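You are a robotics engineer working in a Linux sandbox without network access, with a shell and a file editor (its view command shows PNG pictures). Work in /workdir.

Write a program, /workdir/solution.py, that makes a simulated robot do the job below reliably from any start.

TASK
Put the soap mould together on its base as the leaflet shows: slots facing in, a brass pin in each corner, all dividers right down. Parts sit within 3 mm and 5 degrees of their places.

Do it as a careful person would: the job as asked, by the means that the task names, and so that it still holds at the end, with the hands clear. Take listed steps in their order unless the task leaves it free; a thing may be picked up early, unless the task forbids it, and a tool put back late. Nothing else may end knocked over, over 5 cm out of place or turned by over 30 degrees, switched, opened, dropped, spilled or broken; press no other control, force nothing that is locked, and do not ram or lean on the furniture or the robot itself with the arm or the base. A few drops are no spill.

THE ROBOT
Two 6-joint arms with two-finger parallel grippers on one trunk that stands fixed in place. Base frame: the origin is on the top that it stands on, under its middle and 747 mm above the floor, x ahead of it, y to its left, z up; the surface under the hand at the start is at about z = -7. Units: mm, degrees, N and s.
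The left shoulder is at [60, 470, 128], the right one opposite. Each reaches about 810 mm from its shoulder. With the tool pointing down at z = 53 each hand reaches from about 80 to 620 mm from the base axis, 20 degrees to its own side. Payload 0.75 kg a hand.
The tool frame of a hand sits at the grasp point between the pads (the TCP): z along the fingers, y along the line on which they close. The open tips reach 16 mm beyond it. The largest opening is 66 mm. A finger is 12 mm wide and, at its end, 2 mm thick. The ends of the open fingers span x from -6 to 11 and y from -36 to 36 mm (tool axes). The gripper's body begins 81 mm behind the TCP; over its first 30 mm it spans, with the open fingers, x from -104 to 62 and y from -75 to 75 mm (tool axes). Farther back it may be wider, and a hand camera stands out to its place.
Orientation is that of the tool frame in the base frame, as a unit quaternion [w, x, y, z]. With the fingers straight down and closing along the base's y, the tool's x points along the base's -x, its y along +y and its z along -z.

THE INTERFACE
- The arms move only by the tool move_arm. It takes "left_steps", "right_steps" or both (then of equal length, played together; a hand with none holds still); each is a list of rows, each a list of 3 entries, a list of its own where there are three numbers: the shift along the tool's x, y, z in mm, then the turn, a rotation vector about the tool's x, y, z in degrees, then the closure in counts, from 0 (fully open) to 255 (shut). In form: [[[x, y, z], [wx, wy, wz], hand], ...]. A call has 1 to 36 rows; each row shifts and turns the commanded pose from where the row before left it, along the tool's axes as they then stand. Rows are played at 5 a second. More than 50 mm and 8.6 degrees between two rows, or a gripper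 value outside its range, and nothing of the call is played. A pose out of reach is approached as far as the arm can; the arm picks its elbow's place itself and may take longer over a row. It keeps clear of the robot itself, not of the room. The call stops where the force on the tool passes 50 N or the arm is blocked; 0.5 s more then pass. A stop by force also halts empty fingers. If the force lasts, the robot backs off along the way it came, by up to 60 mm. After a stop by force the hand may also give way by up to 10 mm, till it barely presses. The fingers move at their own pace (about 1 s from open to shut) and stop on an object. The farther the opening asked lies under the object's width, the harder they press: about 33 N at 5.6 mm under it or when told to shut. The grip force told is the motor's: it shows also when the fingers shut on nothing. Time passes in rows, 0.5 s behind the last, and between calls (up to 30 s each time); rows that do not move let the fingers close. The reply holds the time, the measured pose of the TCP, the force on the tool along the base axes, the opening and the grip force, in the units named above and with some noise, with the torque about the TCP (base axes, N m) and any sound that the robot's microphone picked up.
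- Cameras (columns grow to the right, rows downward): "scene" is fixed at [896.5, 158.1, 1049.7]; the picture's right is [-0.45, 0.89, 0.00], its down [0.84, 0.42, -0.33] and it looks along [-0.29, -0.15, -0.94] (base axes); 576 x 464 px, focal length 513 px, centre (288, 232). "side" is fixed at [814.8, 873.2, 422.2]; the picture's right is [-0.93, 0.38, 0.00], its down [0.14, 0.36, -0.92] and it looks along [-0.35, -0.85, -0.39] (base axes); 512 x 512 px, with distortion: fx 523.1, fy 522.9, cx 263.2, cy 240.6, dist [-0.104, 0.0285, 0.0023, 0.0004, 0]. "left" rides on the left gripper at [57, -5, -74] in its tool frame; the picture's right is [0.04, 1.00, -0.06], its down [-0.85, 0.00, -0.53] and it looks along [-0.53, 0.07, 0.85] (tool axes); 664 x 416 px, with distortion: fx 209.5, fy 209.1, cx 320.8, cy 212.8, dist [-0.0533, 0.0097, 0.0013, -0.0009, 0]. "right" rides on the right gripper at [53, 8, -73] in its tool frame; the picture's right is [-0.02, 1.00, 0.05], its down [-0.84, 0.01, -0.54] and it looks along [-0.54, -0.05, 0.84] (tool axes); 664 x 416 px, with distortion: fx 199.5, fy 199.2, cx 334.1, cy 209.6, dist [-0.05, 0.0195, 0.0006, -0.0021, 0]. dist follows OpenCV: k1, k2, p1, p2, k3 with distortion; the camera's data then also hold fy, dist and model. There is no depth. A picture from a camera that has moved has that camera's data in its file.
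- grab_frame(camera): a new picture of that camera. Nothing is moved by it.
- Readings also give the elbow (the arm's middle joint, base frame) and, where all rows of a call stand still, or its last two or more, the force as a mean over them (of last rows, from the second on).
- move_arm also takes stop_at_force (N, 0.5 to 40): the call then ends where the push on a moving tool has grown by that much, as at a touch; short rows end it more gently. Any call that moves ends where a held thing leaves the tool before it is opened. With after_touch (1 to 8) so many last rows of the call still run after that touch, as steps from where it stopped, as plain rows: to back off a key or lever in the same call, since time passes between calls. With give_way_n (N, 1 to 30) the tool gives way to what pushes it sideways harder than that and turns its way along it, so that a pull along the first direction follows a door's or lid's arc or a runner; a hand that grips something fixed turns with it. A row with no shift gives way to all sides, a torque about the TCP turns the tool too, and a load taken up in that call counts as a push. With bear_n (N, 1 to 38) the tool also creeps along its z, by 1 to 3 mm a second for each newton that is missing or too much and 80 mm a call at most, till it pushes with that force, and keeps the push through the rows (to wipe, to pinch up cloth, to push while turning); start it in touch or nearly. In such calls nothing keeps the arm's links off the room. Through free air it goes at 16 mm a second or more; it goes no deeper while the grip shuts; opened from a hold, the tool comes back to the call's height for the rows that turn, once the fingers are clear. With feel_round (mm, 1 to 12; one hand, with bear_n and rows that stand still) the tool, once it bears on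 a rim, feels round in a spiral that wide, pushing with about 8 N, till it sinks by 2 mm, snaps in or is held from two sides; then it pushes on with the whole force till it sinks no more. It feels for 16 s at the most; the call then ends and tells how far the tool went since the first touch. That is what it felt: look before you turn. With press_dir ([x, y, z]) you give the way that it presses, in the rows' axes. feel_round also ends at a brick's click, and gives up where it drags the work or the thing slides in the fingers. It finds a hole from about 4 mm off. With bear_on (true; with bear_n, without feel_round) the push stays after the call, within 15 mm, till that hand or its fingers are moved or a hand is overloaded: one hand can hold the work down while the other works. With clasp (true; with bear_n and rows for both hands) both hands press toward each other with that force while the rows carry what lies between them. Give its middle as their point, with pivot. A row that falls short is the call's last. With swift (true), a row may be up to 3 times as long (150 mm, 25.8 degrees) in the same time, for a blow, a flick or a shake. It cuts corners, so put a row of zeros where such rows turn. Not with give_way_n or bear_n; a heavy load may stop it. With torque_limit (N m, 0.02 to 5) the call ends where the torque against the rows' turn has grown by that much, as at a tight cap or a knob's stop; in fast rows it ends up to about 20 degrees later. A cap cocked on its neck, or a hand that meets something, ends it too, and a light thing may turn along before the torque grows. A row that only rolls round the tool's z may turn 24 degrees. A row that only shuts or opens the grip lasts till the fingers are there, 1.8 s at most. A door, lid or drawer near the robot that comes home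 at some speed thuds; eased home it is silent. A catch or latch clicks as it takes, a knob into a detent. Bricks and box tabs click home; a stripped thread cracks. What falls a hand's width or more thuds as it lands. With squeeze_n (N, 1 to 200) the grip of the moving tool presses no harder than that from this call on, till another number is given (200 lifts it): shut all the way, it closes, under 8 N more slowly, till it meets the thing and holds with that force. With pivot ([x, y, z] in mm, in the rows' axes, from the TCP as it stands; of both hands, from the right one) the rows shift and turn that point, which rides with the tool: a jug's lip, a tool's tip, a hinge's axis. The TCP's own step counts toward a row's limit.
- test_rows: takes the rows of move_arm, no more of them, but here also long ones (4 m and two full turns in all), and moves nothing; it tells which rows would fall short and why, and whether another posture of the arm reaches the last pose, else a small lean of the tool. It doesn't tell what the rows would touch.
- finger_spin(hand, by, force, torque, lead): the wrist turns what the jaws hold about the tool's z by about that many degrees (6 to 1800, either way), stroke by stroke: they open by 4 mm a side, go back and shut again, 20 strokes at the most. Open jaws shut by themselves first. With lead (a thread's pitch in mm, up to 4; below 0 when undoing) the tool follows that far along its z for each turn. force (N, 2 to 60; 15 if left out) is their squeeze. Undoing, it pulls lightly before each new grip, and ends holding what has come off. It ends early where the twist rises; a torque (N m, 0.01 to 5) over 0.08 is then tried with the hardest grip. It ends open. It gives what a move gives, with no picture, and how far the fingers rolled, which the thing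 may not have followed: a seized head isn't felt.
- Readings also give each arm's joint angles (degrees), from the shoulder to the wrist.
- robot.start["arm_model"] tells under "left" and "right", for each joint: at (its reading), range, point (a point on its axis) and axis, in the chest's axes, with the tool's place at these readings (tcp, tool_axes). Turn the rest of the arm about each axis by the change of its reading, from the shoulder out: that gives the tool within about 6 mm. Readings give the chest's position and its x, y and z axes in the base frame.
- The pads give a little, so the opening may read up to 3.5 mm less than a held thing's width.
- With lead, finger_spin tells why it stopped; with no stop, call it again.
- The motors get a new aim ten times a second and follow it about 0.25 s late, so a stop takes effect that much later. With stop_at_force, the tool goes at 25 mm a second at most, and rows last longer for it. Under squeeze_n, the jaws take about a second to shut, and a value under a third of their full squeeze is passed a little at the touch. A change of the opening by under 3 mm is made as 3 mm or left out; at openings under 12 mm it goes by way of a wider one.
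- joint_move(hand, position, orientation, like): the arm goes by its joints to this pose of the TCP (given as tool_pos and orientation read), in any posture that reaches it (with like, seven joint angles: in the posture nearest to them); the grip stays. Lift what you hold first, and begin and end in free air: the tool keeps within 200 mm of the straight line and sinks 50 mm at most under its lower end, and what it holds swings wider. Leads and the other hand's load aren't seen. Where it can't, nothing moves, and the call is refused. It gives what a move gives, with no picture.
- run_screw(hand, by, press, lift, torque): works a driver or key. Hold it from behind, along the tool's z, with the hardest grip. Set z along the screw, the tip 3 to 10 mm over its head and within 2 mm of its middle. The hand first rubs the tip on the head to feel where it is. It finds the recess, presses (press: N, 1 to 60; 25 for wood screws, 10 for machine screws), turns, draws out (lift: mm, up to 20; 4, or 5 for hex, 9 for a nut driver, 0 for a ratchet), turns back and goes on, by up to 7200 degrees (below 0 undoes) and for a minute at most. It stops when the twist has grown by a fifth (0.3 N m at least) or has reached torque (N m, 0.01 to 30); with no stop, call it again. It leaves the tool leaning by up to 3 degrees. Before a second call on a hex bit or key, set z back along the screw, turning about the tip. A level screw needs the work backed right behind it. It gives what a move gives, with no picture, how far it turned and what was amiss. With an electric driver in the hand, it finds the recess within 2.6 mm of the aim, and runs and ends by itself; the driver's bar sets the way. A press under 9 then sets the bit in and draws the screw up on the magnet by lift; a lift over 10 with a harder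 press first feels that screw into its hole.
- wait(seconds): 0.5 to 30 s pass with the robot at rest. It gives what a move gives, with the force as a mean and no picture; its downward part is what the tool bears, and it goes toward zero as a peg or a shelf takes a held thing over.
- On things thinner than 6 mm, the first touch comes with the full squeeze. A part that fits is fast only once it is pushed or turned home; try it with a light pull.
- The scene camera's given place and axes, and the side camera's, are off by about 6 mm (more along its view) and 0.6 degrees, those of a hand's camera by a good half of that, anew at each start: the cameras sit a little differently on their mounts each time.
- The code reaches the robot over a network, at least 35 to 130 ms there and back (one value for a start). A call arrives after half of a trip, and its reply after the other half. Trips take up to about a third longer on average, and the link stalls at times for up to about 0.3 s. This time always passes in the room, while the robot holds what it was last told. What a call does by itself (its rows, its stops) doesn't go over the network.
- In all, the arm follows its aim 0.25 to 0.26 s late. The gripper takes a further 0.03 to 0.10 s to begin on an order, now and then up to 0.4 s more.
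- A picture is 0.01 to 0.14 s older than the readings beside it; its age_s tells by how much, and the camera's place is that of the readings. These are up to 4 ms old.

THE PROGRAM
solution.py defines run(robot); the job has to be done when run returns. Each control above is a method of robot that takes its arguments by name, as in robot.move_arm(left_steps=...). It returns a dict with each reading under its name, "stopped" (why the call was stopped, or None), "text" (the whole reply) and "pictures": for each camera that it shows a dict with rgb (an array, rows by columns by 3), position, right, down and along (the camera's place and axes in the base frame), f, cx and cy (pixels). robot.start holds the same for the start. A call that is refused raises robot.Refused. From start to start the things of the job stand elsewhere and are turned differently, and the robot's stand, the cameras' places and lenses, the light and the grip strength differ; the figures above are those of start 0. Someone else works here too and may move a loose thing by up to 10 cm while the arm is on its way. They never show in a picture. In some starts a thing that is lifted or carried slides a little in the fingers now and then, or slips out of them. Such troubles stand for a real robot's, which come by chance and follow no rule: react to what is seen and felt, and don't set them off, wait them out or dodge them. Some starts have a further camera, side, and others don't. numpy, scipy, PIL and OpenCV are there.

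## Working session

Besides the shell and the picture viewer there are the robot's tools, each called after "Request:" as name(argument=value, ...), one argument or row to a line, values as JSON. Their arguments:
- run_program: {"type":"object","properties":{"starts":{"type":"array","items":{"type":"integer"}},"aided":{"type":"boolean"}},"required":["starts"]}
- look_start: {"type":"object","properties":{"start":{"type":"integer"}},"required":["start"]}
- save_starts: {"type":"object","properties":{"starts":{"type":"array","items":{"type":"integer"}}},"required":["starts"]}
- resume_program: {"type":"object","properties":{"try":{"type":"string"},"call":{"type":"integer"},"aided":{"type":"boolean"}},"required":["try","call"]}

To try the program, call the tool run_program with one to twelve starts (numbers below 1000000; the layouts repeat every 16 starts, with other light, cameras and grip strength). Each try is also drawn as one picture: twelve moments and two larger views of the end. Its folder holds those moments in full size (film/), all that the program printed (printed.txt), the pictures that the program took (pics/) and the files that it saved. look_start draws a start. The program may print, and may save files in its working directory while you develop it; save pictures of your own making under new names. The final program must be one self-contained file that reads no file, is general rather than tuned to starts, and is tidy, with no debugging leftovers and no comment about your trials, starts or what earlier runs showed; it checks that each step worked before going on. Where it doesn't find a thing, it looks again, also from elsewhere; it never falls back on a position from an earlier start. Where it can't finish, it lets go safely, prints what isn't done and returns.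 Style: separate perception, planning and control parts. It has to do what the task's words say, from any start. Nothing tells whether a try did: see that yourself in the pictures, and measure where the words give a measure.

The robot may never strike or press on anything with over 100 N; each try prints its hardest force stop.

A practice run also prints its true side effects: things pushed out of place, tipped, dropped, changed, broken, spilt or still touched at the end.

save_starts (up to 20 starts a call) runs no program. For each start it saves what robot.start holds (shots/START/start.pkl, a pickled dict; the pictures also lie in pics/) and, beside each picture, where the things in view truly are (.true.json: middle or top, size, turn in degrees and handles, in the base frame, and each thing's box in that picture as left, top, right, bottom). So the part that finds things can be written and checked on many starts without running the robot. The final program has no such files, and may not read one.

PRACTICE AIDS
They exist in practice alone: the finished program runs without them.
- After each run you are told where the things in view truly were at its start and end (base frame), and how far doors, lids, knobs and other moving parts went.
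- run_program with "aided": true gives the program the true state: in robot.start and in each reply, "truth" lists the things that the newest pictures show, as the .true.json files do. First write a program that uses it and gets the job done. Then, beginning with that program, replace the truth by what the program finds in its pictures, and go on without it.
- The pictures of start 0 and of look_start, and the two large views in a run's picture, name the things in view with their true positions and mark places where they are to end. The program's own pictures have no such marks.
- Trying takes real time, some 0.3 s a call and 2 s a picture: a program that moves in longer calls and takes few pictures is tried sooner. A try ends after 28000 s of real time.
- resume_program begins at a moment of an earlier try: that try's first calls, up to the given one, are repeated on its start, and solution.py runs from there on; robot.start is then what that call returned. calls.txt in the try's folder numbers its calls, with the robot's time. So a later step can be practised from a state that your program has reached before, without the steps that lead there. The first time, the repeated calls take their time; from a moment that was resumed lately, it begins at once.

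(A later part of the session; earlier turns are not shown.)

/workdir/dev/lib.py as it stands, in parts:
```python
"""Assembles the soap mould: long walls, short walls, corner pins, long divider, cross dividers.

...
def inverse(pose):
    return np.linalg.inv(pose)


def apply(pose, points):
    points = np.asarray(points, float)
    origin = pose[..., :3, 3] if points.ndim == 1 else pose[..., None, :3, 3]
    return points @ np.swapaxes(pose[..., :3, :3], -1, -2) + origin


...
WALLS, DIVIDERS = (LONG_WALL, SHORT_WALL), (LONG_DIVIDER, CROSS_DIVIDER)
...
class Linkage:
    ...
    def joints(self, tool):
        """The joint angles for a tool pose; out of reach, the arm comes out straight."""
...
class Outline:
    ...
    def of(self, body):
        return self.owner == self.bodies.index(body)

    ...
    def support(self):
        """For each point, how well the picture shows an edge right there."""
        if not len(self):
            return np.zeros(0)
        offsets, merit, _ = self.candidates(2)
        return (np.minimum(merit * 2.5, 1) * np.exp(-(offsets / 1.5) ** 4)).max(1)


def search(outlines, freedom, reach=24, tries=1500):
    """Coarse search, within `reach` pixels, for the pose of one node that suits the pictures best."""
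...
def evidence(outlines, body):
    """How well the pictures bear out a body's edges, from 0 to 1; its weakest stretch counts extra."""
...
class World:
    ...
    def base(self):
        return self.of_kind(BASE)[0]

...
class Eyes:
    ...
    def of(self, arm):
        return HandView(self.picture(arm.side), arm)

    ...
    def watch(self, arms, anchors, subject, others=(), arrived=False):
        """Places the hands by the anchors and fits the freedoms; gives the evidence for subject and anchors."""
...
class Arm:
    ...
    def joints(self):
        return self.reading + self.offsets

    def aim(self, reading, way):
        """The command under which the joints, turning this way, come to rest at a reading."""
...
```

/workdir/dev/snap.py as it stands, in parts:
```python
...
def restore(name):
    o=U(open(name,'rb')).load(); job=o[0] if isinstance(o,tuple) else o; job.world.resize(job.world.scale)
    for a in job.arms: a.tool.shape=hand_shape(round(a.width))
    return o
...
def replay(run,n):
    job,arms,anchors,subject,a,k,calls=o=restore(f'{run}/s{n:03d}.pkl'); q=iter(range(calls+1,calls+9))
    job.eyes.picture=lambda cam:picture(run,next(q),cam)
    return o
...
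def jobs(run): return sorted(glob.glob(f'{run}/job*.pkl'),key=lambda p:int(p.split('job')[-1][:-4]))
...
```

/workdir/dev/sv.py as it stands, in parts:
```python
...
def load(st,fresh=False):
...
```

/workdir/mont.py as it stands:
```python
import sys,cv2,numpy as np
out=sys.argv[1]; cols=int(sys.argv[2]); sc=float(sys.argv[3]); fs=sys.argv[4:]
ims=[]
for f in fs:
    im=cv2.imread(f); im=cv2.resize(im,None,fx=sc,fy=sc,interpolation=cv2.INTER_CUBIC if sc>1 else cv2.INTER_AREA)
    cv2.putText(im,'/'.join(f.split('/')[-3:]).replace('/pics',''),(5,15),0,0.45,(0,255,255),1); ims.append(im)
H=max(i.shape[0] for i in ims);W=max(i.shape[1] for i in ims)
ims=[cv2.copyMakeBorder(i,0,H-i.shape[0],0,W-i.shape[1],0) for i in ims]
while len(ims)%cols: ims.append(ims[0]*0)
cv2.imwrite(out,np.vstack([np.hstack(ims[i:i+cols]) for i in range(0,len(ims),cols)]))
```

```bash
cd /workdir/dev && export OMP_NUM_THREADS=1 OPENBLAS_NUM_THREADS=1 && cat > t_fric3.py <<'E'
from snap import *
np.set_printoptions(precision=1)
n=0;tot=0;S=[];A=[]
for run in sorted(glob.glob('/workdir/runs/023_start*')):
    J=pickle.load(open(run+'/joints.pkl','rb')); job=restore(jobs(run)[0]); arms={a.side:a for a in job.arms}
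    for side,a in arms.items():
        a.drift=np.zeros(6)
        R=[j for j in J if j[0]==side]; sur=lambda j:(j[10]-a.aim(j[11],j[9]))
        for i in range(len(R)-3):
            p=R[i]
            if p[2]==0 and p[3]>5:
                tot+=1
                if np.abs(sur(p)[[0,1,2,4]]).max()>0.9:
                    after=np.median([sur(k) for k in R[i+1:i+2]],0); s=sur(p)
                    S.append((run[-2:],side[0],p[1],i,s,after,-(after@s)/(s@s)))
print(tot,len(S)); f=np.array([s[-1] for s in S]); print(np.histogram(f,[-9,-.3,.3,.7,1.3,9])[0])
last=None;k=0
for s in S:
    echo=last and last[:2]==s[:2] and s[3]-last[3]<40 and last[4]@s[4]<0
    if not echo and s[-1]<0.5 and k<25: print(*s[:6],'%.1f'%s[6]);k+=1
    last=s
E
python t_fric3.py
```

```text
1373 86
[16 37 19 12  2]
16 l 588 198 [-0.1  1.4  0.3 -0.0 -0.4  0.1] [-0.1 -0.7  0.1  0.4  0.1 -0.3] 0.5
16 l 638 228 [-0.1 -1.7  0.1 -0.2  0.2  0.0] [ 0.1 -0.1 -0.1  0.1  0.3  0.0] -0.1
16 r 25 1 [ 0.5 -0.5  1.1 -0.4 -0.4  0.2] [-0.2  0.2  0.1  0.5 -0.2 -0.2] 0.1
16 r 723 144 [-0.1  0.5 -1.0 -0.1  0.6  0.4] [ 0.4  0.0  0.3 -0.4 -0.2  0.7] 0.1
17 l 107 13 [-0.1 -0.4  0.9 -0.0 -0.5 -0.1] [ 0.0 -0.0 -0.0  0.0  0.2 -0.5] 0.1
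17 r 2 0 [-1.0  0.1  0.2  0.9 -0.0 -0.9] [-0.1  0.2 -0.0 -0.3  0.1 -0.2] -0.0
17 r 191 89 [-0.0 -1.8  0.1 -0.5 -0.7  0.5] [-0.2  0.1 -0.2  0.7 -0.0 -0.7] 0.2
17 r 369 109 [-0.0 -0.3  1.0  0.0 -0.3  0.0] [-0.2  0.4  0.2  0.4 -0.9 -0.5] -0.3
17 r 371 110 [-0.2  0.4  0.2  0.4 -0.9 -0.5] [-0.0 -0.2  0.4 -0.3  0.2  0.4] 0.3
17 r 446 115 [-0.0 -0.7  1.6 -0.4 -0.7  0.2] [ 0.2  0.3 -0.5 -0.2 -0.4  0.6] 0.1
18 l 129 19 [ 0.1  0.4 -1.1  0.2  0.7 -0.2] [ 0.3 -0.2  0.5 -0.1 -0.2  0.1] 0.4
18 l 274 57 [ 0.0 -0.1 -1.1  0.2  0.5 -0.4] [-0.2 -0.2  0.2  0.1 -0.0 -0.3] 0.0
18 l 372 111 [-0.1  0.6 -1.5  0.2  0.6 -0.6] [ 0.0 -0.4  0.5  0.1 -0.4  0.2] 0.4
18 l 389 123 [-0.1  1.0  0.4  0.7 -1.1  0.8] [ 0.2 -0.1  0.2  0.2 -0.1  0.6] -0.2
18 r 110 41 [-0.2  0.5 -1.4  0.1  1.1  0.1] [-0.1  0.1 -0.1  0.2 -0.0 -0.2] -0.0
18 r 154 63 [-0.1  0.4 -1.2 -0.1  0.9 -0.0] [-0.1  0.0 -0.3  0.1  0.6 -0.1] -0.4
18 r 853 251 [-0.0 -0.8  1.7  0.0 -1.0  0.1] [-0.0 -0.1  0.1  0.1 -0.0  0.1] -0.1
20 l 249 56 [-0.3 -1.2 -0.1  0.9  0.0 -0.6] [-0.2  0.2 -0.0  0.2 -0.1  0.0] 0.0
20 l 320 95 [-0.0  0.6 -1.1 -0.1  0.8  0.0] [-0.0 -0.1  0.4 -0.1 -0.2  0.3] 0.3
20 r 135 45 [ 0.2  0.4 -1.0  0.1  0.5 -0.1] [-0.0  0.1  0.1  0.1 -0.2  0.1] 0.1
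21 l 910 330 [-0.2 -0.1 -1.0 -0.2  0.7 -0.2] [-0.2  0.2 -0.2  0.1  0.2 -0.2] -0.3
21 l 1001 370 [ 0.5  3.2 -8.0 -1.5  5.4  4.9] [-0.1 -0.2  0.1 -0.1 -0.2 -0.1] 0.0
21 r 665 141 [ 0.1 -1.3  0.1  1.1 -0.0 -1.0] [-0.1  0.2 -0.2 -0.6 -0.1  0.2] 0.3
21 r 719 169 [-1.3 -0.7  0.4  1.2  0.1 -1.3] [-0.0  0.9  0.5  0.3 -0.3 -0.1] -0.0
21 r 738 176 [-0.1  0.1 -1.1  0.3  0.9 -0.3] [-0.7 -0.0  0.3  0.6  0.0 -0.8] -0.1
```

```bash
cd /workdir
f(){ awk -v a=$2 -v b=$3 '$1>=a && $1<=b' runs/023_start$1/log.txt | grep -v -E 'known|FOLLOW|FIND|moved ev' | cut -c1-135; echo; }; f 18 578 601; f 25 385 412 | grep -v '\. aim'; f 25 596 604; f 21 905 916 | grep -v '\. aim'; f 22 1872 1879
```

```text
 578  1116     dist [193, 224] q [-53.4 46.8 35.9 11.7 80.8 -35.9]
 580  1116   o102 ev 0.55 0.69 d [-1.1 -0.1 1.5 0.8 -0.7 0.1] r 1 1 rel [-0.1 1.5 56.6 0.7 1.2 -0.5]
 580  1116   ENTER [0.0 0.0] 1
 581  1119    . aim [-0.5 -0.1 50.2] err [-0.8 -0.6 -1.2 -0.2 -0.1 0.2]
 582  1120    . aim [-0.5 -0.1 50.2] err [0.1 0.2 -0.8 0.0 -0.1 -0.1]
 584  1120    o103 ev 0.54 0.70 d [-0.3 0.0 0.1 0.0 0.0 -0.0] r 1 1 rel [-0.0 0.3 49.7 -0.0 2.6 -0.0]
 585  1122    . aim [-0.4 -0.0 43.2] err [0.8 -1.0 0.4 0.0 -0.2 0.1]
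 586  1124    . aim [0.8 0.5 43.2] err [-0.8 -1.9 1.0 0.1 -0.1 0.4]
 587  1125    . aim [1.6 1.1 43.2] err [-1.5 -2.2 0.9 -0.1 0.1 0.2]
 588  1127    . aim [2.1 1.3 39.2] err [-2.1 -1.7 1.3 -0.1 0.1 0.0]
 589  1128    . aim [1.7 1.1 35.4] err [-0.6 -0.9 1.3 0.1 -0.2 0.0]
 590  1130    . aim [1.0 0.6 30.2] err [-1.4 0.8 4.9 0.3 0.1 -0.1]
 592  1130    o104 ev 0.43 0.67 d [0.1 0.1 -0.2 -0.5 0.0 -0.1] r 1 1 rel [-0.6 0.4 35.4 -0.2 0.2 0.2]
 592  1130   WORK_DOWN
 593  1132    . aim [1.2 -0.5 29.9] err [-0.6 -0.3 0.9 0.1 -0.1 0.3]
 594  1133    . aim [0.4 0.1 24.4] err [-1.3 0.2 6.0 0.2 0.3 0.1]
 595  1135    . aim [0.4 -3.2 38.5] err [-2.4 -1.4 7.6 0.5 0.3 0.3]
 596  1136    . aim [0.4 -0.2 46.0] err [-1.6 -1.4 2.8 0.0 0.1 0.2]
 598  1136    o105 ev 0.42 0.69 d [-0.2 -0.1 0.3 0.7 -0.2 0.2] r 1 2 rel [-1.3 -0.8 48.9 0.6 0.2 -0.2]
 598  1136     failed
 599  1138   . aim [-1.3 -0.8 51.9] err [-0.8 0.5 4.7 0.1 0.3 -0.1]
 601  1138   o106 ev 0.45 0.68 d [0.5 -0.0 -0.2 0.2 -0.2 0.0] r 1 2 rel [-2.0 0.0 56.7 1.0 0.6 -0.5]
 601  1138   ENTER [0.0 0.0] -1
 601  1138    TROUBLE the left arm cannot go straight there

 385   705    o070 ev 0.88 0.93 d [0.6 -0.1 -1.3 -0.1 0.6 -0.0] r 1
 385   705 PUT_DOWN left [220.0 270.0 -7.1]/0/0
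 388   725  o071 ev 0.67 0.00 d [0.1 -0.0 -0.7 0.1 0.8 -0.1] r 0
 397   737  o072 ev 0.28 0.00 d [0.0 -0.5 -0.0 -0.1 -0.0 -0.3] r 0
 397   737  TROUBLE the cross divider is not seen where it should be
 399   741 TAKE_STOCK
 409   769  o073 missing []
 409   769 FETCH pin
 409   769  PICK cost 2.1
 409   769   PICK left pin@[582.9 280.3 12.8] g(pad[0.0 0.0 61.7] z[-0.6 0.0 -0.8] x[-0.8 0.0 0.6] w17.5)
 412   780    o074 ev 0.28 0.66 d [-2.2 -3.9 -0.2 0.5 -0.3 -1.3] r 1
 412   780    TROUBLE the pin is not seen where it should be

 596  1086 FETCH cross divider
 596  1086  PICK cost 0.6
 596  1086   PICK left cross divider@[459.4 323.4 56.3] g(pad[36.6 0.0 29.8] z[-0.2 0.0 -1.0] x[-1.0 0.0 0.2] w3.8)
 598  1092    o111 ev 0.46 0.75 d [-6.5 3.0 0.0 -0.1 -0.4 -0.9] r 1
 600  1094    o112 ev 0.44 0.77 d [-1.2 0.5 0.0 0.1 0.0 0.8] r 1
 602  1097    TAKE cross divider@[451.7 326.9 56.3] g(pad[36.6 0.0 29.8] z[-0.2 0.0 -1.0] x[-1.0 0.0 0.2] w3.8)
 604  1101     TROUBLE the cross divider is not between the fingers

 905  1741   PRESS_HOME
 906  1745    press -4.00 moved [-0.1 0.4 -1.0]
 908  1745    o162 ev 0.65 0.63 d [-0.2 0.2 0.6 0.0 -0.9 0.0] r 1 2 rel [-0.0 0.2 0.3 -0.2 -0.6 0.1]
 912  1750   o163 ev 0.79 0.67 d [-0.2 0.2 -0.1 -0.3 -0.1 -0.1] r 1 2 rel [-0.2 0.4 0.1 -0.5 -0.7 0.0]
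 913  1755 FETCH cross divider
 913  1755  PICK cost 1.0
 913  1755   PICK left cross divider@[438.5 332.3 38.5] g(pad[37.0 0.0 30.2] z[-0.5 0.0 -0.9] x[0.9 -0.0 -0.5] w3.9)
 916  1766    o164 ev 0.03 0.69 d [0.1 0.3 -0.0 -0.0 -0.1 -0.8] r 1
 916  1766    TROUBLE the cross divider is not seen where it should be

1872  3243    o366 ev 0.64 0.76 d [0.0 -0.0 0.0 -0.0 -0.0 0.0] r 1
1877  3250    TAKE cross divider@[566.1 229.6 33.8] g(pad[-38.5 0.0 31.4] z[0.5 0.0 -0.9] x[-0.9 0.0 -0.5] w4.0)
1878  3251      width 2.90 inhand [-0.3 0.0 0.1 0.0 0.3 0.0]
1879  3254    !! stopped in row 7 (left hand): the held thing left the tool; the commanded pose is now the measured one
1879  3254    TROUBLE the left arm stopped: stopped in row 7 (left hand): the held thing left the tool; the commanded pose is now the m
```

```bash
cd /workdir && awk '$1>=360 && $1<=690' runs/023_start25/log.txt | grep -E ' PICK (l|r)|known|TROUBLE|PUT_DOWN|HAND' | sed -E 's/(bb|wb|ll|lw|sw|ld)\([^)]*\) //g' | cut -c1-230; python mont.py v/a.png 2 0.55 runs/023_start25/o074.jpg runs/023_start25/o111.jpg runs/023_start25/o112.jpg runs/023_start21/o164.jpg
```

```text
 373   680   PICK left cross divider@[547.6 281.5 34.6] g(pad[0.0 0.0 46.2] z[-0.0 0.0 -1.0] x[1.0 -0.0 -0.0] w3.8)
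 385   705 PUT_DOWN left [220.0 270.0 -7.1]/0/0
 397   737  TROUBLE the cross divider is not seen where it should be
 409   769   known: pb(515,290,13;0) cd(449,325,34;0) cd(506,293,34;0) cd(413,337,34;1) pp(325,-71,50;0) pp(393,152,49;0) pp(583,280,13;79) pp(463,-113,49;0) cd(457,320,57;0)
 409   769   PICK left pin@[582.9 280.3 12.8] g(pad[0.0 0.0 61.7] z[-0.6 0.0 -0.8] x[-0.8 0.0 0.6] w17.5)
 412   780    TROUBLE the pin is not seen where it should be
 423   807   known: pb(515,290,13;0) cd(449,326,34;0) cd(506,293,35;0) cd(413,337,34;1) pp(325,-71,50;0) pp(393,152,49;0) pp(583,280,13;83) pp(463,-113,49;0) cd(459,323,56;4) ll(204,-37,125;0)
 423   807   PICK left pin@[582.7 280.0 12.9] g(pad[0.0 0.0 61.7] z[-0.9 0.0 -0.3] x[0.3 -0.0 -0.9] w17.5)
 466   874   PICK right long divider@[433.9 -307.9 25.3] g(pad[0.0 0.0 27.9] z[0.3 0.0 -0.9] x[-0.9 0.0 -0.3] w3.8)
 520   958   PICK left cross divider@[505.8 292.7 34.7] g(pad[-36.6 0.0 29.8] z[0.0 0.0 -1.0] x[-1.0 0.0 -0.0] w3.8)
 558  1026   PICK left cross divider@[412.9 337.2 34.0] g(pad[-36.6 0.0 29.8] z[0.0 0.0 -1.0] x[-1.0 0.0 -0.0] w3.8)
 596  1086   PICK left cross divider@[459.4 323.4 56.3] g(pad[36.6 0.0 29.8] z[-0.2 0.0 -1.0] x[-1.0 0.0 0.2] w3.8)
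 604  1101     TROUBLE the cross divider is not between the fingers
 614  1128   known: pb(515,290,13;0) cd(449,326,34;0) cd(435,39,59;1) cd(447,80,59;1) pp(326,-72,50;0) pp(394,151,49;0) pp(532,109,49;0) pp(464,-114,49;0) cd(220,292,-3;89)
 614  1128   PICK left cross divider@[448.6 325.5 34.3] g(pad[-36.6 0.0 29.8] z[0.2 0.0 -1.0] x[-1.0 0.0 -0.2] w3.8)
 663  1209   PICK left cross divider@[219.7 291.7 -3.2] g(pad[36.6 5.1 19.5] z[0.0 -1.0 -0.0] x[-1.0 -0.0 -0.0] w39.0)
 673  1229  HAND_OVER left right [390.0 19.9 143.0]/0/45 g(pad[-36.6 0.0 29.8] z[0.0 0.0 -1.0] x[-1.0 0.0 -0.0] w3.8)
```

View /workdir/v/a.png

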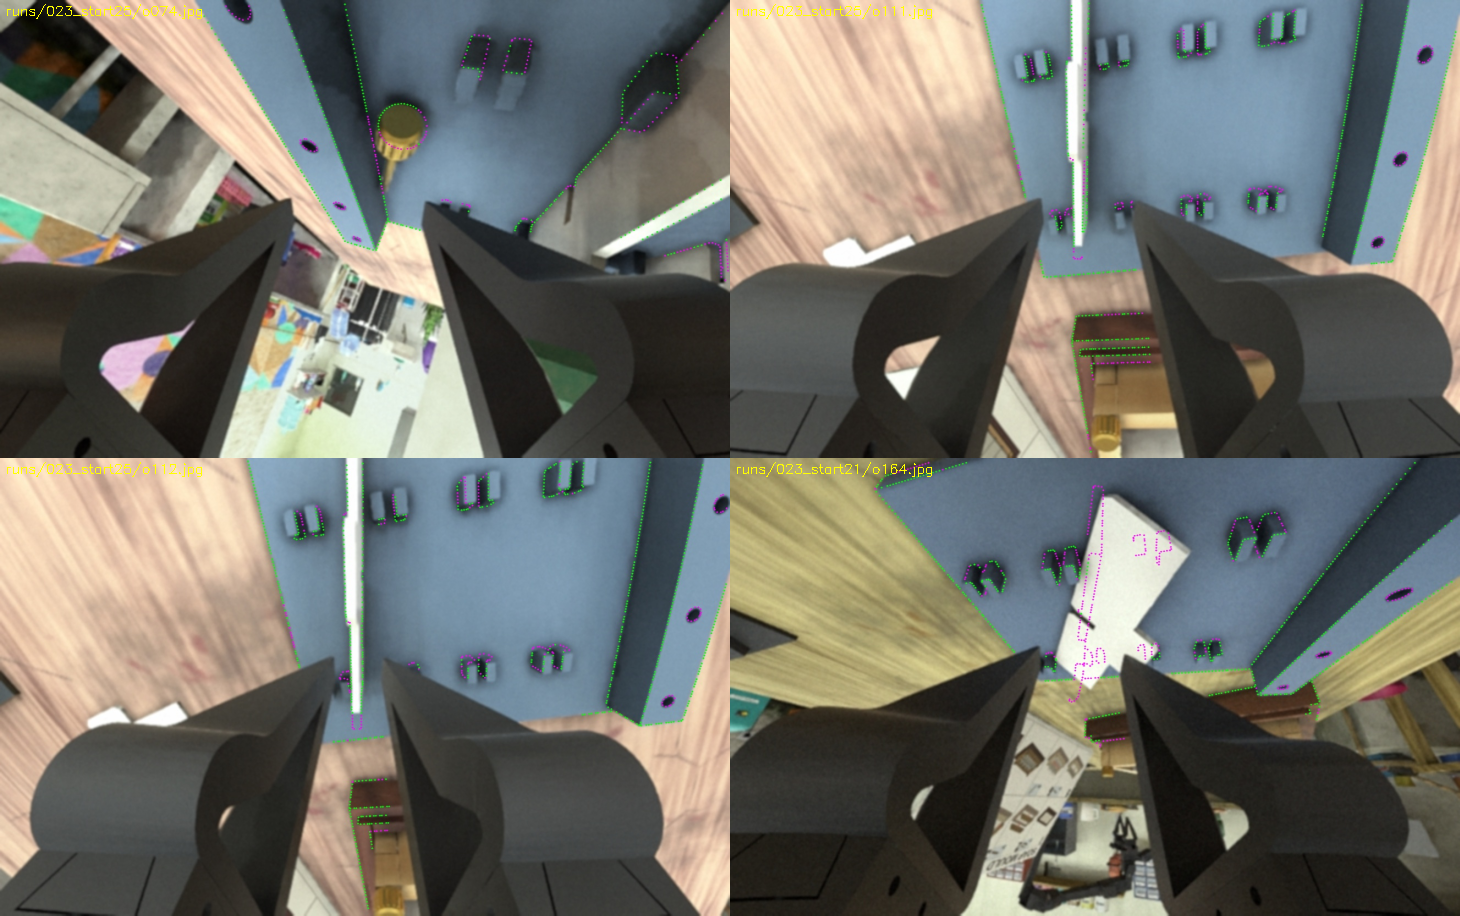

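```bash
cd /workdir/dev && export OMP_NUM_THREADS=1 OPENBLAS_NUM_THREADS=1 && cat > t_walls.py <<'E'
from snap import *
part=int(sys.argv[1]); out=[]
import re
L=[]
for run in sorted(glob.glob('/workdir/runs/023_start*')):
    on=None
    for l in open(run+'/log.txt'):
        if ' INSERT ' in l: on='short wall' in l or 'pin' in l or 'long wall' in l; kind=l.split('seat(')[1][:5]; k=0
        m=re.search(r' o(\d\d\d) ev.* rel',l)
        if m and on:
            k+=1
            if kind!='pin -' and kind!='pin 1' or k==1: L.append((run,int(m[1]),kind))
for run,n,kind in L[part::2]:
    job,arms,anchors,subject,a,k,calls=replay(run,n); keep=[]
    o0=job.eyes.outlines
    def o(*x): keep[:]=o0(*x); return keep[:]
    job.eyes.outlines=o; job.eyes.watch(arms,anchors,subject,*a,**k)
    for b in anchors:
        if b.kind in WALLS:
            sup=[ol.support()[ol.of(b)] for ol in keep]; z=[apply(inverse(b.pose),ol.points[ol.of(b)])[:,2] for ol in keep]
            s=np.concatenate(sup)[np.concatenate(z)>35]
            out.append((run[-2:],n,kind,b.kind,apply(inverse(job.world.base.pose),b.centre)[:2].round(),evidence(keep,b),len(s),s.mean() if len(s) else 1))
pickle.dump(out,open(f'/workdir/v/walls{part}.pkl','wb'))
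E
(python t_walls.py 0 & python t_walls.py 1; wait); python - <<'E'
import pickle,numpy as np
R=sum([pickle.load(open(f'/workdir/v/walls{k}.pkl','rb')) for k in (0,1)],[])
bad=[r for r in R if r[0]=='17' and r[1]>=26 and r[3]=='long wall' and r[4][1]>0]; good=[r for r in R if not any(r is b for b in bad)]
print(len(good),'toppled',[(r[1],round(float(r[5]),2),r[6],round(float(r[7]),2)) for r in sorted(bad,key=lambda r:r[1])])
print('ev low',[(r[0],r[1],r[3][0],round(float(r[5]),2),r[6]) for r in sorted(good,key=lambda r:r[5])[:14]])
print('top low',[(r[0],r[1],r[3][0],round(float(r[7]),2),r[6]) for r in sorted(good,key=lambda r:r[7])[:14]])
E
sed -n '/^def run/,$p' trace_body.py
```

```text
401 toppled [(26, 0.03, 234, 0.04), (27, 0.02, 237, 0.03), (28, 0.07, 228, 0.06), (29, 0.08, 240, 0.07), (30, 0.06, 223, 0.04), (31, 0.03, 224, 0.04), (38, 0.11, 122, 0.14), (39, 0.1, 120, 0.13), (40, 0.1, 123, 0.16), (41, 0.09, 126, 0.16), (42, 0.12, 125, 0.18), (46, 0.13, 116, 0.19), (54, 0.02, 313, 0.03), (65, 0.02, 315, 0.03), (77, 0.12, 131, 0.18), (86, 0.04, 238, 0.06), (98, 0.01, 204, 0.02)]
ev low [('16', 82, 'l', 0.0, 0), ('16', 82, 's', 0.0, 0), ('17', 40, 's', 0.0, 0), ('18', 37, 's', 0.0, 0), ('18', 39, 's', 0.0, 0), ('18', 44, 's', 0.0, 1), ('18', 73, 's', 0.0, 5), ('20', 37, 's', 0.0, 0), ('20', 39, 's', 0.0, 0), ('20', 44, 's', 0.0, 0), ('21', 42, 's', 0.0, 7), ('21', 56, 's', 0.0, 0), ('21', 79, 's', 0.0, 1), ('21', 104, 's', 0.0, 0)]
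top low [('21', 79, 's', 0.0, 1), ('25', 19, 'l', 0.03, 44), ('25', 20, 'l', 0.04, 37), ('17', 98, 's', 0.06, 97), ('25', 21, 'l', 0.06, 30), ('22', 45, 's', 0.07, 17), ('25', 18, 'l', 0.11, 46), ('17', 86, 's', 0.15, 95), ('16', 22, 'l', 0.17, 17), ('22', 44, 's', 0.19, 27), ('21', 42, 's', 0.19, 7), ('25', 17, 'l', 0.2, 53), ('22', 43, 's', 0.23, 38), ('21', 41, 's', 0.23, 8)]
def run(robot):
    t=time.process_time(); _S['robot']=_Robot(robot)
    try: _run0(_S['robot'])
    except Exception: _log(traceback.format_exc()); print('CRASH',traceback.format_exc()[-300:])
    w=_S['job'].world; pickle.dump(_J,open('joints.pkl','wb'))
    if w.of_kind(BASE): _log('END cpu',round(time.process_time()-t),_fits(w.seats))
```

```bash
cd /workdir/dev && python - <<'E'
import pickle,numpy as np
R=sum([pickle.load(open(f'/workdir/v/walls{k}.pkl','rb')) for k in (0,1)],[])
R=[r for r in R if r[0]!='17' or r[1]<26]
sh=lambda r:(r[7]*r[6]+15)/(r[6]+15)
print([(r[0],r[1],r[2],r[3][0],round(float(sh(r)),2),round(float(r[5]),2),r[6]) for r in sorted(R,key=sh)[:14]])
E
cat trace_body.py | cut -c1-260; cat z_trace.py; cat ../ed.py
```

```text
[('25', 19, 'long ', 'l', 0.28, 0.02, 44), ('25', 20, 'long ', 'l', 0.32, 0.03, 37), ('25', 18, 'long ', 'l', 0.33, 0.07, 46), ('25', 21, 'long ', 'l', 0.38, 0.04, 30), ('25', 17, 'long ', 'l', 0.38, 0.13, 53), ('22', 43, 'short', 's', 0.45, 0.13, 38), ('22', 44, 'short', 's', 0.48, 0.11, 27), ('17', 19, 'long ', 'l', 0.49, 0.38, 152), ('21', 42, 'short', 'l', 0.5, 0.33, 177), ('17', 15, 'long ', 'l', 0.5, 0.35, 97), ('22', 45, 'short', 's', 0.5, 0.04, 17), ('16', 41, 'short', 's', 0.53, 0.24, 53), ('16', 43, 'short', 's', 0.53, 0.24, 52), ('16', 42, 'short', 's', 0.54, 0.24, 50)]
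# dev tracing: wraps the program's classes; writes log.txt, overlays oNNN.jpg and snapshots sNNN.pkl
import pickle,time,traceback,functools
np.set_printoptions(precision=1,suppress=True,linewidth=250,floatmode='fixed')
_S=dict(n=0,calls=0,clock=0,truth=None,job=None,seat=None,depth=0,outl=None); _LOG=open('log.txt','w')
def _f(v): return '['+' '.join(f'{x:.1f}' for x in np.ravel(v))+']'
def _log(*a): print(f"{_S['calls']:4d} {_S['clock']:5.0f}"+' '*_S['depth'],*[_f(x) if isinstance(x,(np.ndarray,tuple)) else f'{x:.2f}' if isinstance(x,(float,np.floating)) else x for x in a],file=_LOG,flush=True)
def _draw(o,sc=2):
    v=o.view; im=cv2.resize(v.rgb[...,::-1].astype(np.uint8),None,fx=sc,fy=sc,interpolation=cv2.INTER_CUBIC)
    if len(o):
        sp=o.support(); px,_=o.update()
        for p,s in zip(px,sp): cv2.circle(im,tuple(((p+.5)*sc*16-8).astype(int).tolist()),16,(0,255,0) if s>.5 else (255,0,255),-1,cv2.LINE_AA,4)
    return im
class _Robot:
    def __init__(s,r): s.r=r; s.start=r.start; s.Refused=r.Refused
    def __getattr__(s,name):
        if name.startswith('__'): raise AttributeError(name)
        def call(**k):
            r=getattr(s.r,name)(**k); _S['calls']+=1; _S['clock']=r.get('clock',_S['clock'])
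            if r.get('truth'): _S['truth']=r['truth']
            if name=='grab_frame': _S.setdefault('pics',[]).append(r['pictures'][k['camera']])
            else:
                odd=[l for l in r['text'].split('\n') if any(w in l.lower() for w in('sound','heard','thud','click','stopped','short'))]
                if odd: _log('!!',' | '.join(odd)[:300])
            return r
        return call
class _P(pickle.Pickler):
    def persistent_id(s,o):
        if isinstance(o,_Robot): return 'robot'
        if isinstance(o,Transfers): return 'transfers'
        if isinstance(o,Shape): return 'shape'
    def reducer_override(s,o):
        if isinstance(o,type) and globals().get(o.__name__) is o and o.__name__ in('Node','Body','Arm','World','Seat','Eyes','Hands','Job','Linkage','Grasps','Freedom'): return eval,(f"__import__('sys')._classes['{o.__name__}']",)
        return NotImplemented
class _U(pickle.Unpickler):
    def persistent_load(s,i): return _S.get('robot') if i=='robot' else None
def _save(name,obj):
    try: _P(open(name,'wb')).dump(obj)
    except Exception as e: _log('save failed',repr(e))
def _restore(name):
    import sys; sys._classes=globals(); o=_U(open(name,'rb')).load(); job=o[0] if isinstance(o,tuple) else o; job.world.resize(job.world.scale)
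    for a in job.arms: a.tool.shape=hand_shape(round(a.width))
    return o
def _short(x):
    if isinstance(x,Arm): return x.side
    if isinstance(x,Seat): _S['seat']=x; return f'seat({x.kind} {x.place[0]:.0f},{x.place[1]:.0f})'
    if isinstance(x,Node): return f'{x.kind}@{_f(x.centre)}'
    if isinstance(x,Grasps): return f'g(pad{_f(apply(x.poses,PAD))} z{_f(x.poses[:3,2])} x{_f(x.poses[:3,0])} w{x.widths:.1f})'
    if isinstance(x,np.ndarray) and x.shape[-2:]==(4,4): x=x.reshape(-1,4,4)[-1]; return f'{_f(x[:3,3])}/{heading(x):.0f}/{angle_between(x[:3,2],UP):.0f}'
    if isinstance(x,np.ndarray): return _f(x)
    if isinstance(x,tuple) and hasattr(x,'cost'): return f'cost {x.cost:.1f}'
    return str(x)[:30] if isinstance(x,(str,int,float)) else ''
def _wrap(cls,name,after=None,before=None):
    if not hasattr(cls,name): return
    f=getattr(cls,name)
    def g(self,*a,**k):
        if before: before(self,*a)
        _log(name.upper(),*map(_short,a)); _S['depth']+=1
        try: r=f(self,*a,**k)
        except Trouble as e:
            if not hasattr(e,'told'): e.told=1; _log('TROUBLE',e)
            raise
        finally: _S['depth']-=1
        if after: after(self,r,*a)
        return r
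    setattr(cls,name,g)
_w0,_o0=Eyes.watch,Eyes.outlines
def _outl(self,*a): _S['outl']=r=_o0(self,*a); return r
def _watch(self,arms,anchors,subject,*a,**k):
    _S['n']+=1; n=_S['n']; _S['pics']=[]; l0=subject.node.local; _save(f's{n:03d}.pkl',(_S['job'],arms,anchors,subject,a,k,_S['calls'])); r=_w0(self,arms,anchors,subject,*a,**k)
    cv2.imwrite(f'o{n:03d}.jpg',np.hstack([_draw(o) for o in _S['outl']])); b=subject.node; s=_S['seat']
    rel=('rel',to_twist(s.relative(b))) if s is not None and s.kind==b.kind and length(s.relative(b)[:2,3])<15 else ()
    _log(f'o{n:03d}',f'ev {r[0]:.2f} {r[1]:.2f} d',to_twist(inverse(subject.offset)@inverse(l0)@b.local@subject.offset),'r',*[round(length((x.tool.pose-x.tool.local)[:3,3])) for x in arms],*rel); return r
Eyes.watch,Eyes.outlines=_watch,_outl
def _state(job,*a): _log('  known:',' '.join(f"{b.kind[0]}{b.kind.split()[-1][0]}({b.centre[0]:.0f},{b.centre[1]:.0f},{b.centre[2]:.0f};{angle_between(b.pose[:3,2],UP):.0f})" for b in job.world.bodies))
def _sheet(self,r,views):
    _S['n']+=1; ims=[cv2.resize(_draw(Outline(v,self.world.bodies),1),(664,416)) for v in views[:1]+views[1:][-5:]]; ims+=[ims[0]*0]*(6-len(ims))
    cv2.imwrite(f"o{_S['n']:03d}.jpg",np.vstack([np.hstack(ims[:3]),np.hstack(ims[3:])])); _log(f"o{_S['n']:03d} missing",[k for k in SEATS if self.world.missing(k)])
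def _fits(ss): return ' '.join(s.kind[0]+s.kind.split()[-1][0]+(_f(s.misfit(s.occupant)) if s.occupant else '-') for s in ss)
def _chk(job,*a): _save(f"job{_S['calls']}.pkl",job)
for _n in('pick','hand_over','insert','put_down','drag_base','push_down','nudge'): _wrap(Hands,_n)
_wrap(Hands,'post_watcher',lambda s,r,w,seat,*a:_log('  dist',[round(length((x.tool.pose@x.mount)[:3,3]-seat.pose[:3,3])) for x in r],'q',w.joints))
_wrap(Job,'survey',_state); _wrap(Job,'take_stock',_state,_chk); _wrap(Job,'fetch',None,_chk); _wrap(Job,'deliver',None,_chk); _wrap(Job,'pick'); _wrap(Job,'repair',None,_chk); _wrap(Job,'inspect',lambda j,r,ss:_log('  fit',_fits(ss)),_chk); _wrap(Eyes,'follow
_wrap(BaseMover,'best_pose',lambda m,r:_log('  home',_short(m.home),'target',_short(r),m.costs(np.array([m.home,r]))))
_wrap(Arm,'take',lambda a,r,p,g:_log('  width',a.width,'inhand',to_twist(p.local@g.poses)))
_p0=Arm.press
def _press(self,f,*a,**k): z=self.tool.pose[:3,3]; _p0(self,f,*a,**k); _log('press',np.min(np.array(f)[:,2]),'moved',self.tool.pose[:3,3]-z)
Arm.press=_press
_wrap(Insertion,'scrape')
for _n in('enter','work_down','press_home'): _wrap(Insertion,_n,lambda s,r,*a:None if r else _log('  failed'),lambda s,*a:_S.update(ins=s))
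_s0=Arm.slide
def _slide(self,pose,*a,**k):
    _s0(self,pose,*a,**k); i=_S.get('ins')
    if i is not None and i.part is self.load:
        I=inverse(i.seat.pose); g=to_twist(I@pose@i.part.local); t=to_twist(I@i.part.pose); _log('. aim',g[:3],'err',t-g)
Arm.slide=_slide
_f0=Arm.follow; _J=[]
def _follow(self,path,learning=.35):
    r0,w0,d0=self.reading,self.way,self.drift; _f0(self,path,learning); _J.append((self.side,_S['calls'],learning,len(path),self.load.kind if self.load else '',r0,w0,d0,np.array(path[-1])-self.offsets,self.way,self.command,self.reading))
Arm.follow=_follow
_fm=Eyes.find_missing
def _fm2(self,views):
    pickle.dump([dict(rgb=v.raw,f=v.focal[0],fy=v.focal[1],cx=v.middle[0]+.5,cy=v.middle[1]+.5,dist=v.lens,pose=v.camera.pose,blind=np.packbits(v.blind)) for v in views],open(f"views{_S['calls']}.pkl",'wb')); _save(f"before{_S['calls']}.pkl",_S['job']); _fm(se
Eyes.find_missing=_fm2
_v0=View.__init__
def _vi(self,p,c): _v0(self,p,c); self.raw=cv2.imencode('.png',np.asarray(p['rgb'],np.uint8))[1]
View.__init__=_vi
MOST_SETBACKS=4
_i0=Job.__init__
def _init(self,robot):
    _S['job']=self
    if not robot.start.get('clock',0): _i0(self,robot)
    else:
        name=open('/workdir/dev/resume.txt').read().strip(); self.__dict__.update(_restore(name).__dict__); self.transfers={k:Transfers(k,self.world,self.arms) for k in SEATS}
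        _S['calls']=int(name.split('job')[-1][:-4]); Job.survey=lambda s:None
Job.__init__=_init
_run0=run
def run(robot):
    t=time.process_time(); _S['robot']=_Robot(robot)
    try: _run0(_S['robot'])
    except Exception: _log(traceback.format_exc()); print('CRASH',traceback.format_exc()[-300:])
    w=_S['job'].world; pickle.dump(_J,open('joints.pkl','wb'))
    if w.of_kind(BASE): _log('END cpu',round(time.process_time()-t),_fits(w.seats))

import sys as _sys; _sys.path.insert(0,'/workdir/dev')
exec(open('/workdir/dev/trace_body.py').read())
def sub(p,*pairs):
    s=open(p).read()
    for a,b in zip(pairs[::2],pairs[1::2]):
        assert s.count(a)==1,(p,a,s.count(a)); s=s.replace(a,b)
    open(p,'w').write(s)
def span(p,a,b,new):
    """replace from the start of a up to (not including) b; b=None: to the end"""
    s=open(p).read(); assert s.count(a)==1,(p,a,s.count(a)); i=s.index(a); j=len(s) if b is None else s.index(b,i+1)
    open(p,'w').write(s[:i]+new+s[j:])
```

```bash
cd /workdir; wc -l src/*; ls runs
```

```text
      0 src/__pycache__
    210 src/a_geometry.py
    211 src/b_models.py
    360 src/c_vision.py
    118 src/d_calibration.py
    319 src/e_finding.py
    139 src/f_world.py
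    162 src/f_world2.py
    205 src/g_planning.py
    397 src/g_planning2.py
    189 src/h_control.py
    153 src/h_control2.py
    167 src/i_skills.py
    238 src/j_job.py
   2868 total
002_start3
003_start0
004_start0
005_start0
008_start0
008_start15
008_start3
009_start3
009_start30
009_start4
009_start9
010_start3
010_start4
010_start9
011_start3
012_start3
013_start3
013_start9
014_start16
014_start17
014_start18
014_start20
014_start21
014_start22
014_start23
014_start24
014_start25
014_start26
014_start28
014_start30
015_start16
015_start18
015_start20
015_start23
016_start16
016_start17
016_start18
016_start19
016_start20
016_start21
016_start23
016_start25
016_start26
016_start27
017_start20
018_start20
019_start20
020_start18
020_start19
020_start22
020_start24
020_start25
020_start26
020_start27
020_start29
020_start31
020_start36
021_start19
021_start24
021_start27
021_start29
022_start16
022_start17
022_start18
022_start20
022_start21
022_start22
022_start24
022_start25
022_start26
022_start27
022_start28
022_start30
023_start16
023_start17
023_start18
023_start20
023_start21
023_start22
023_start25
023_start26wc: src/__pycache__: Is a directory
```

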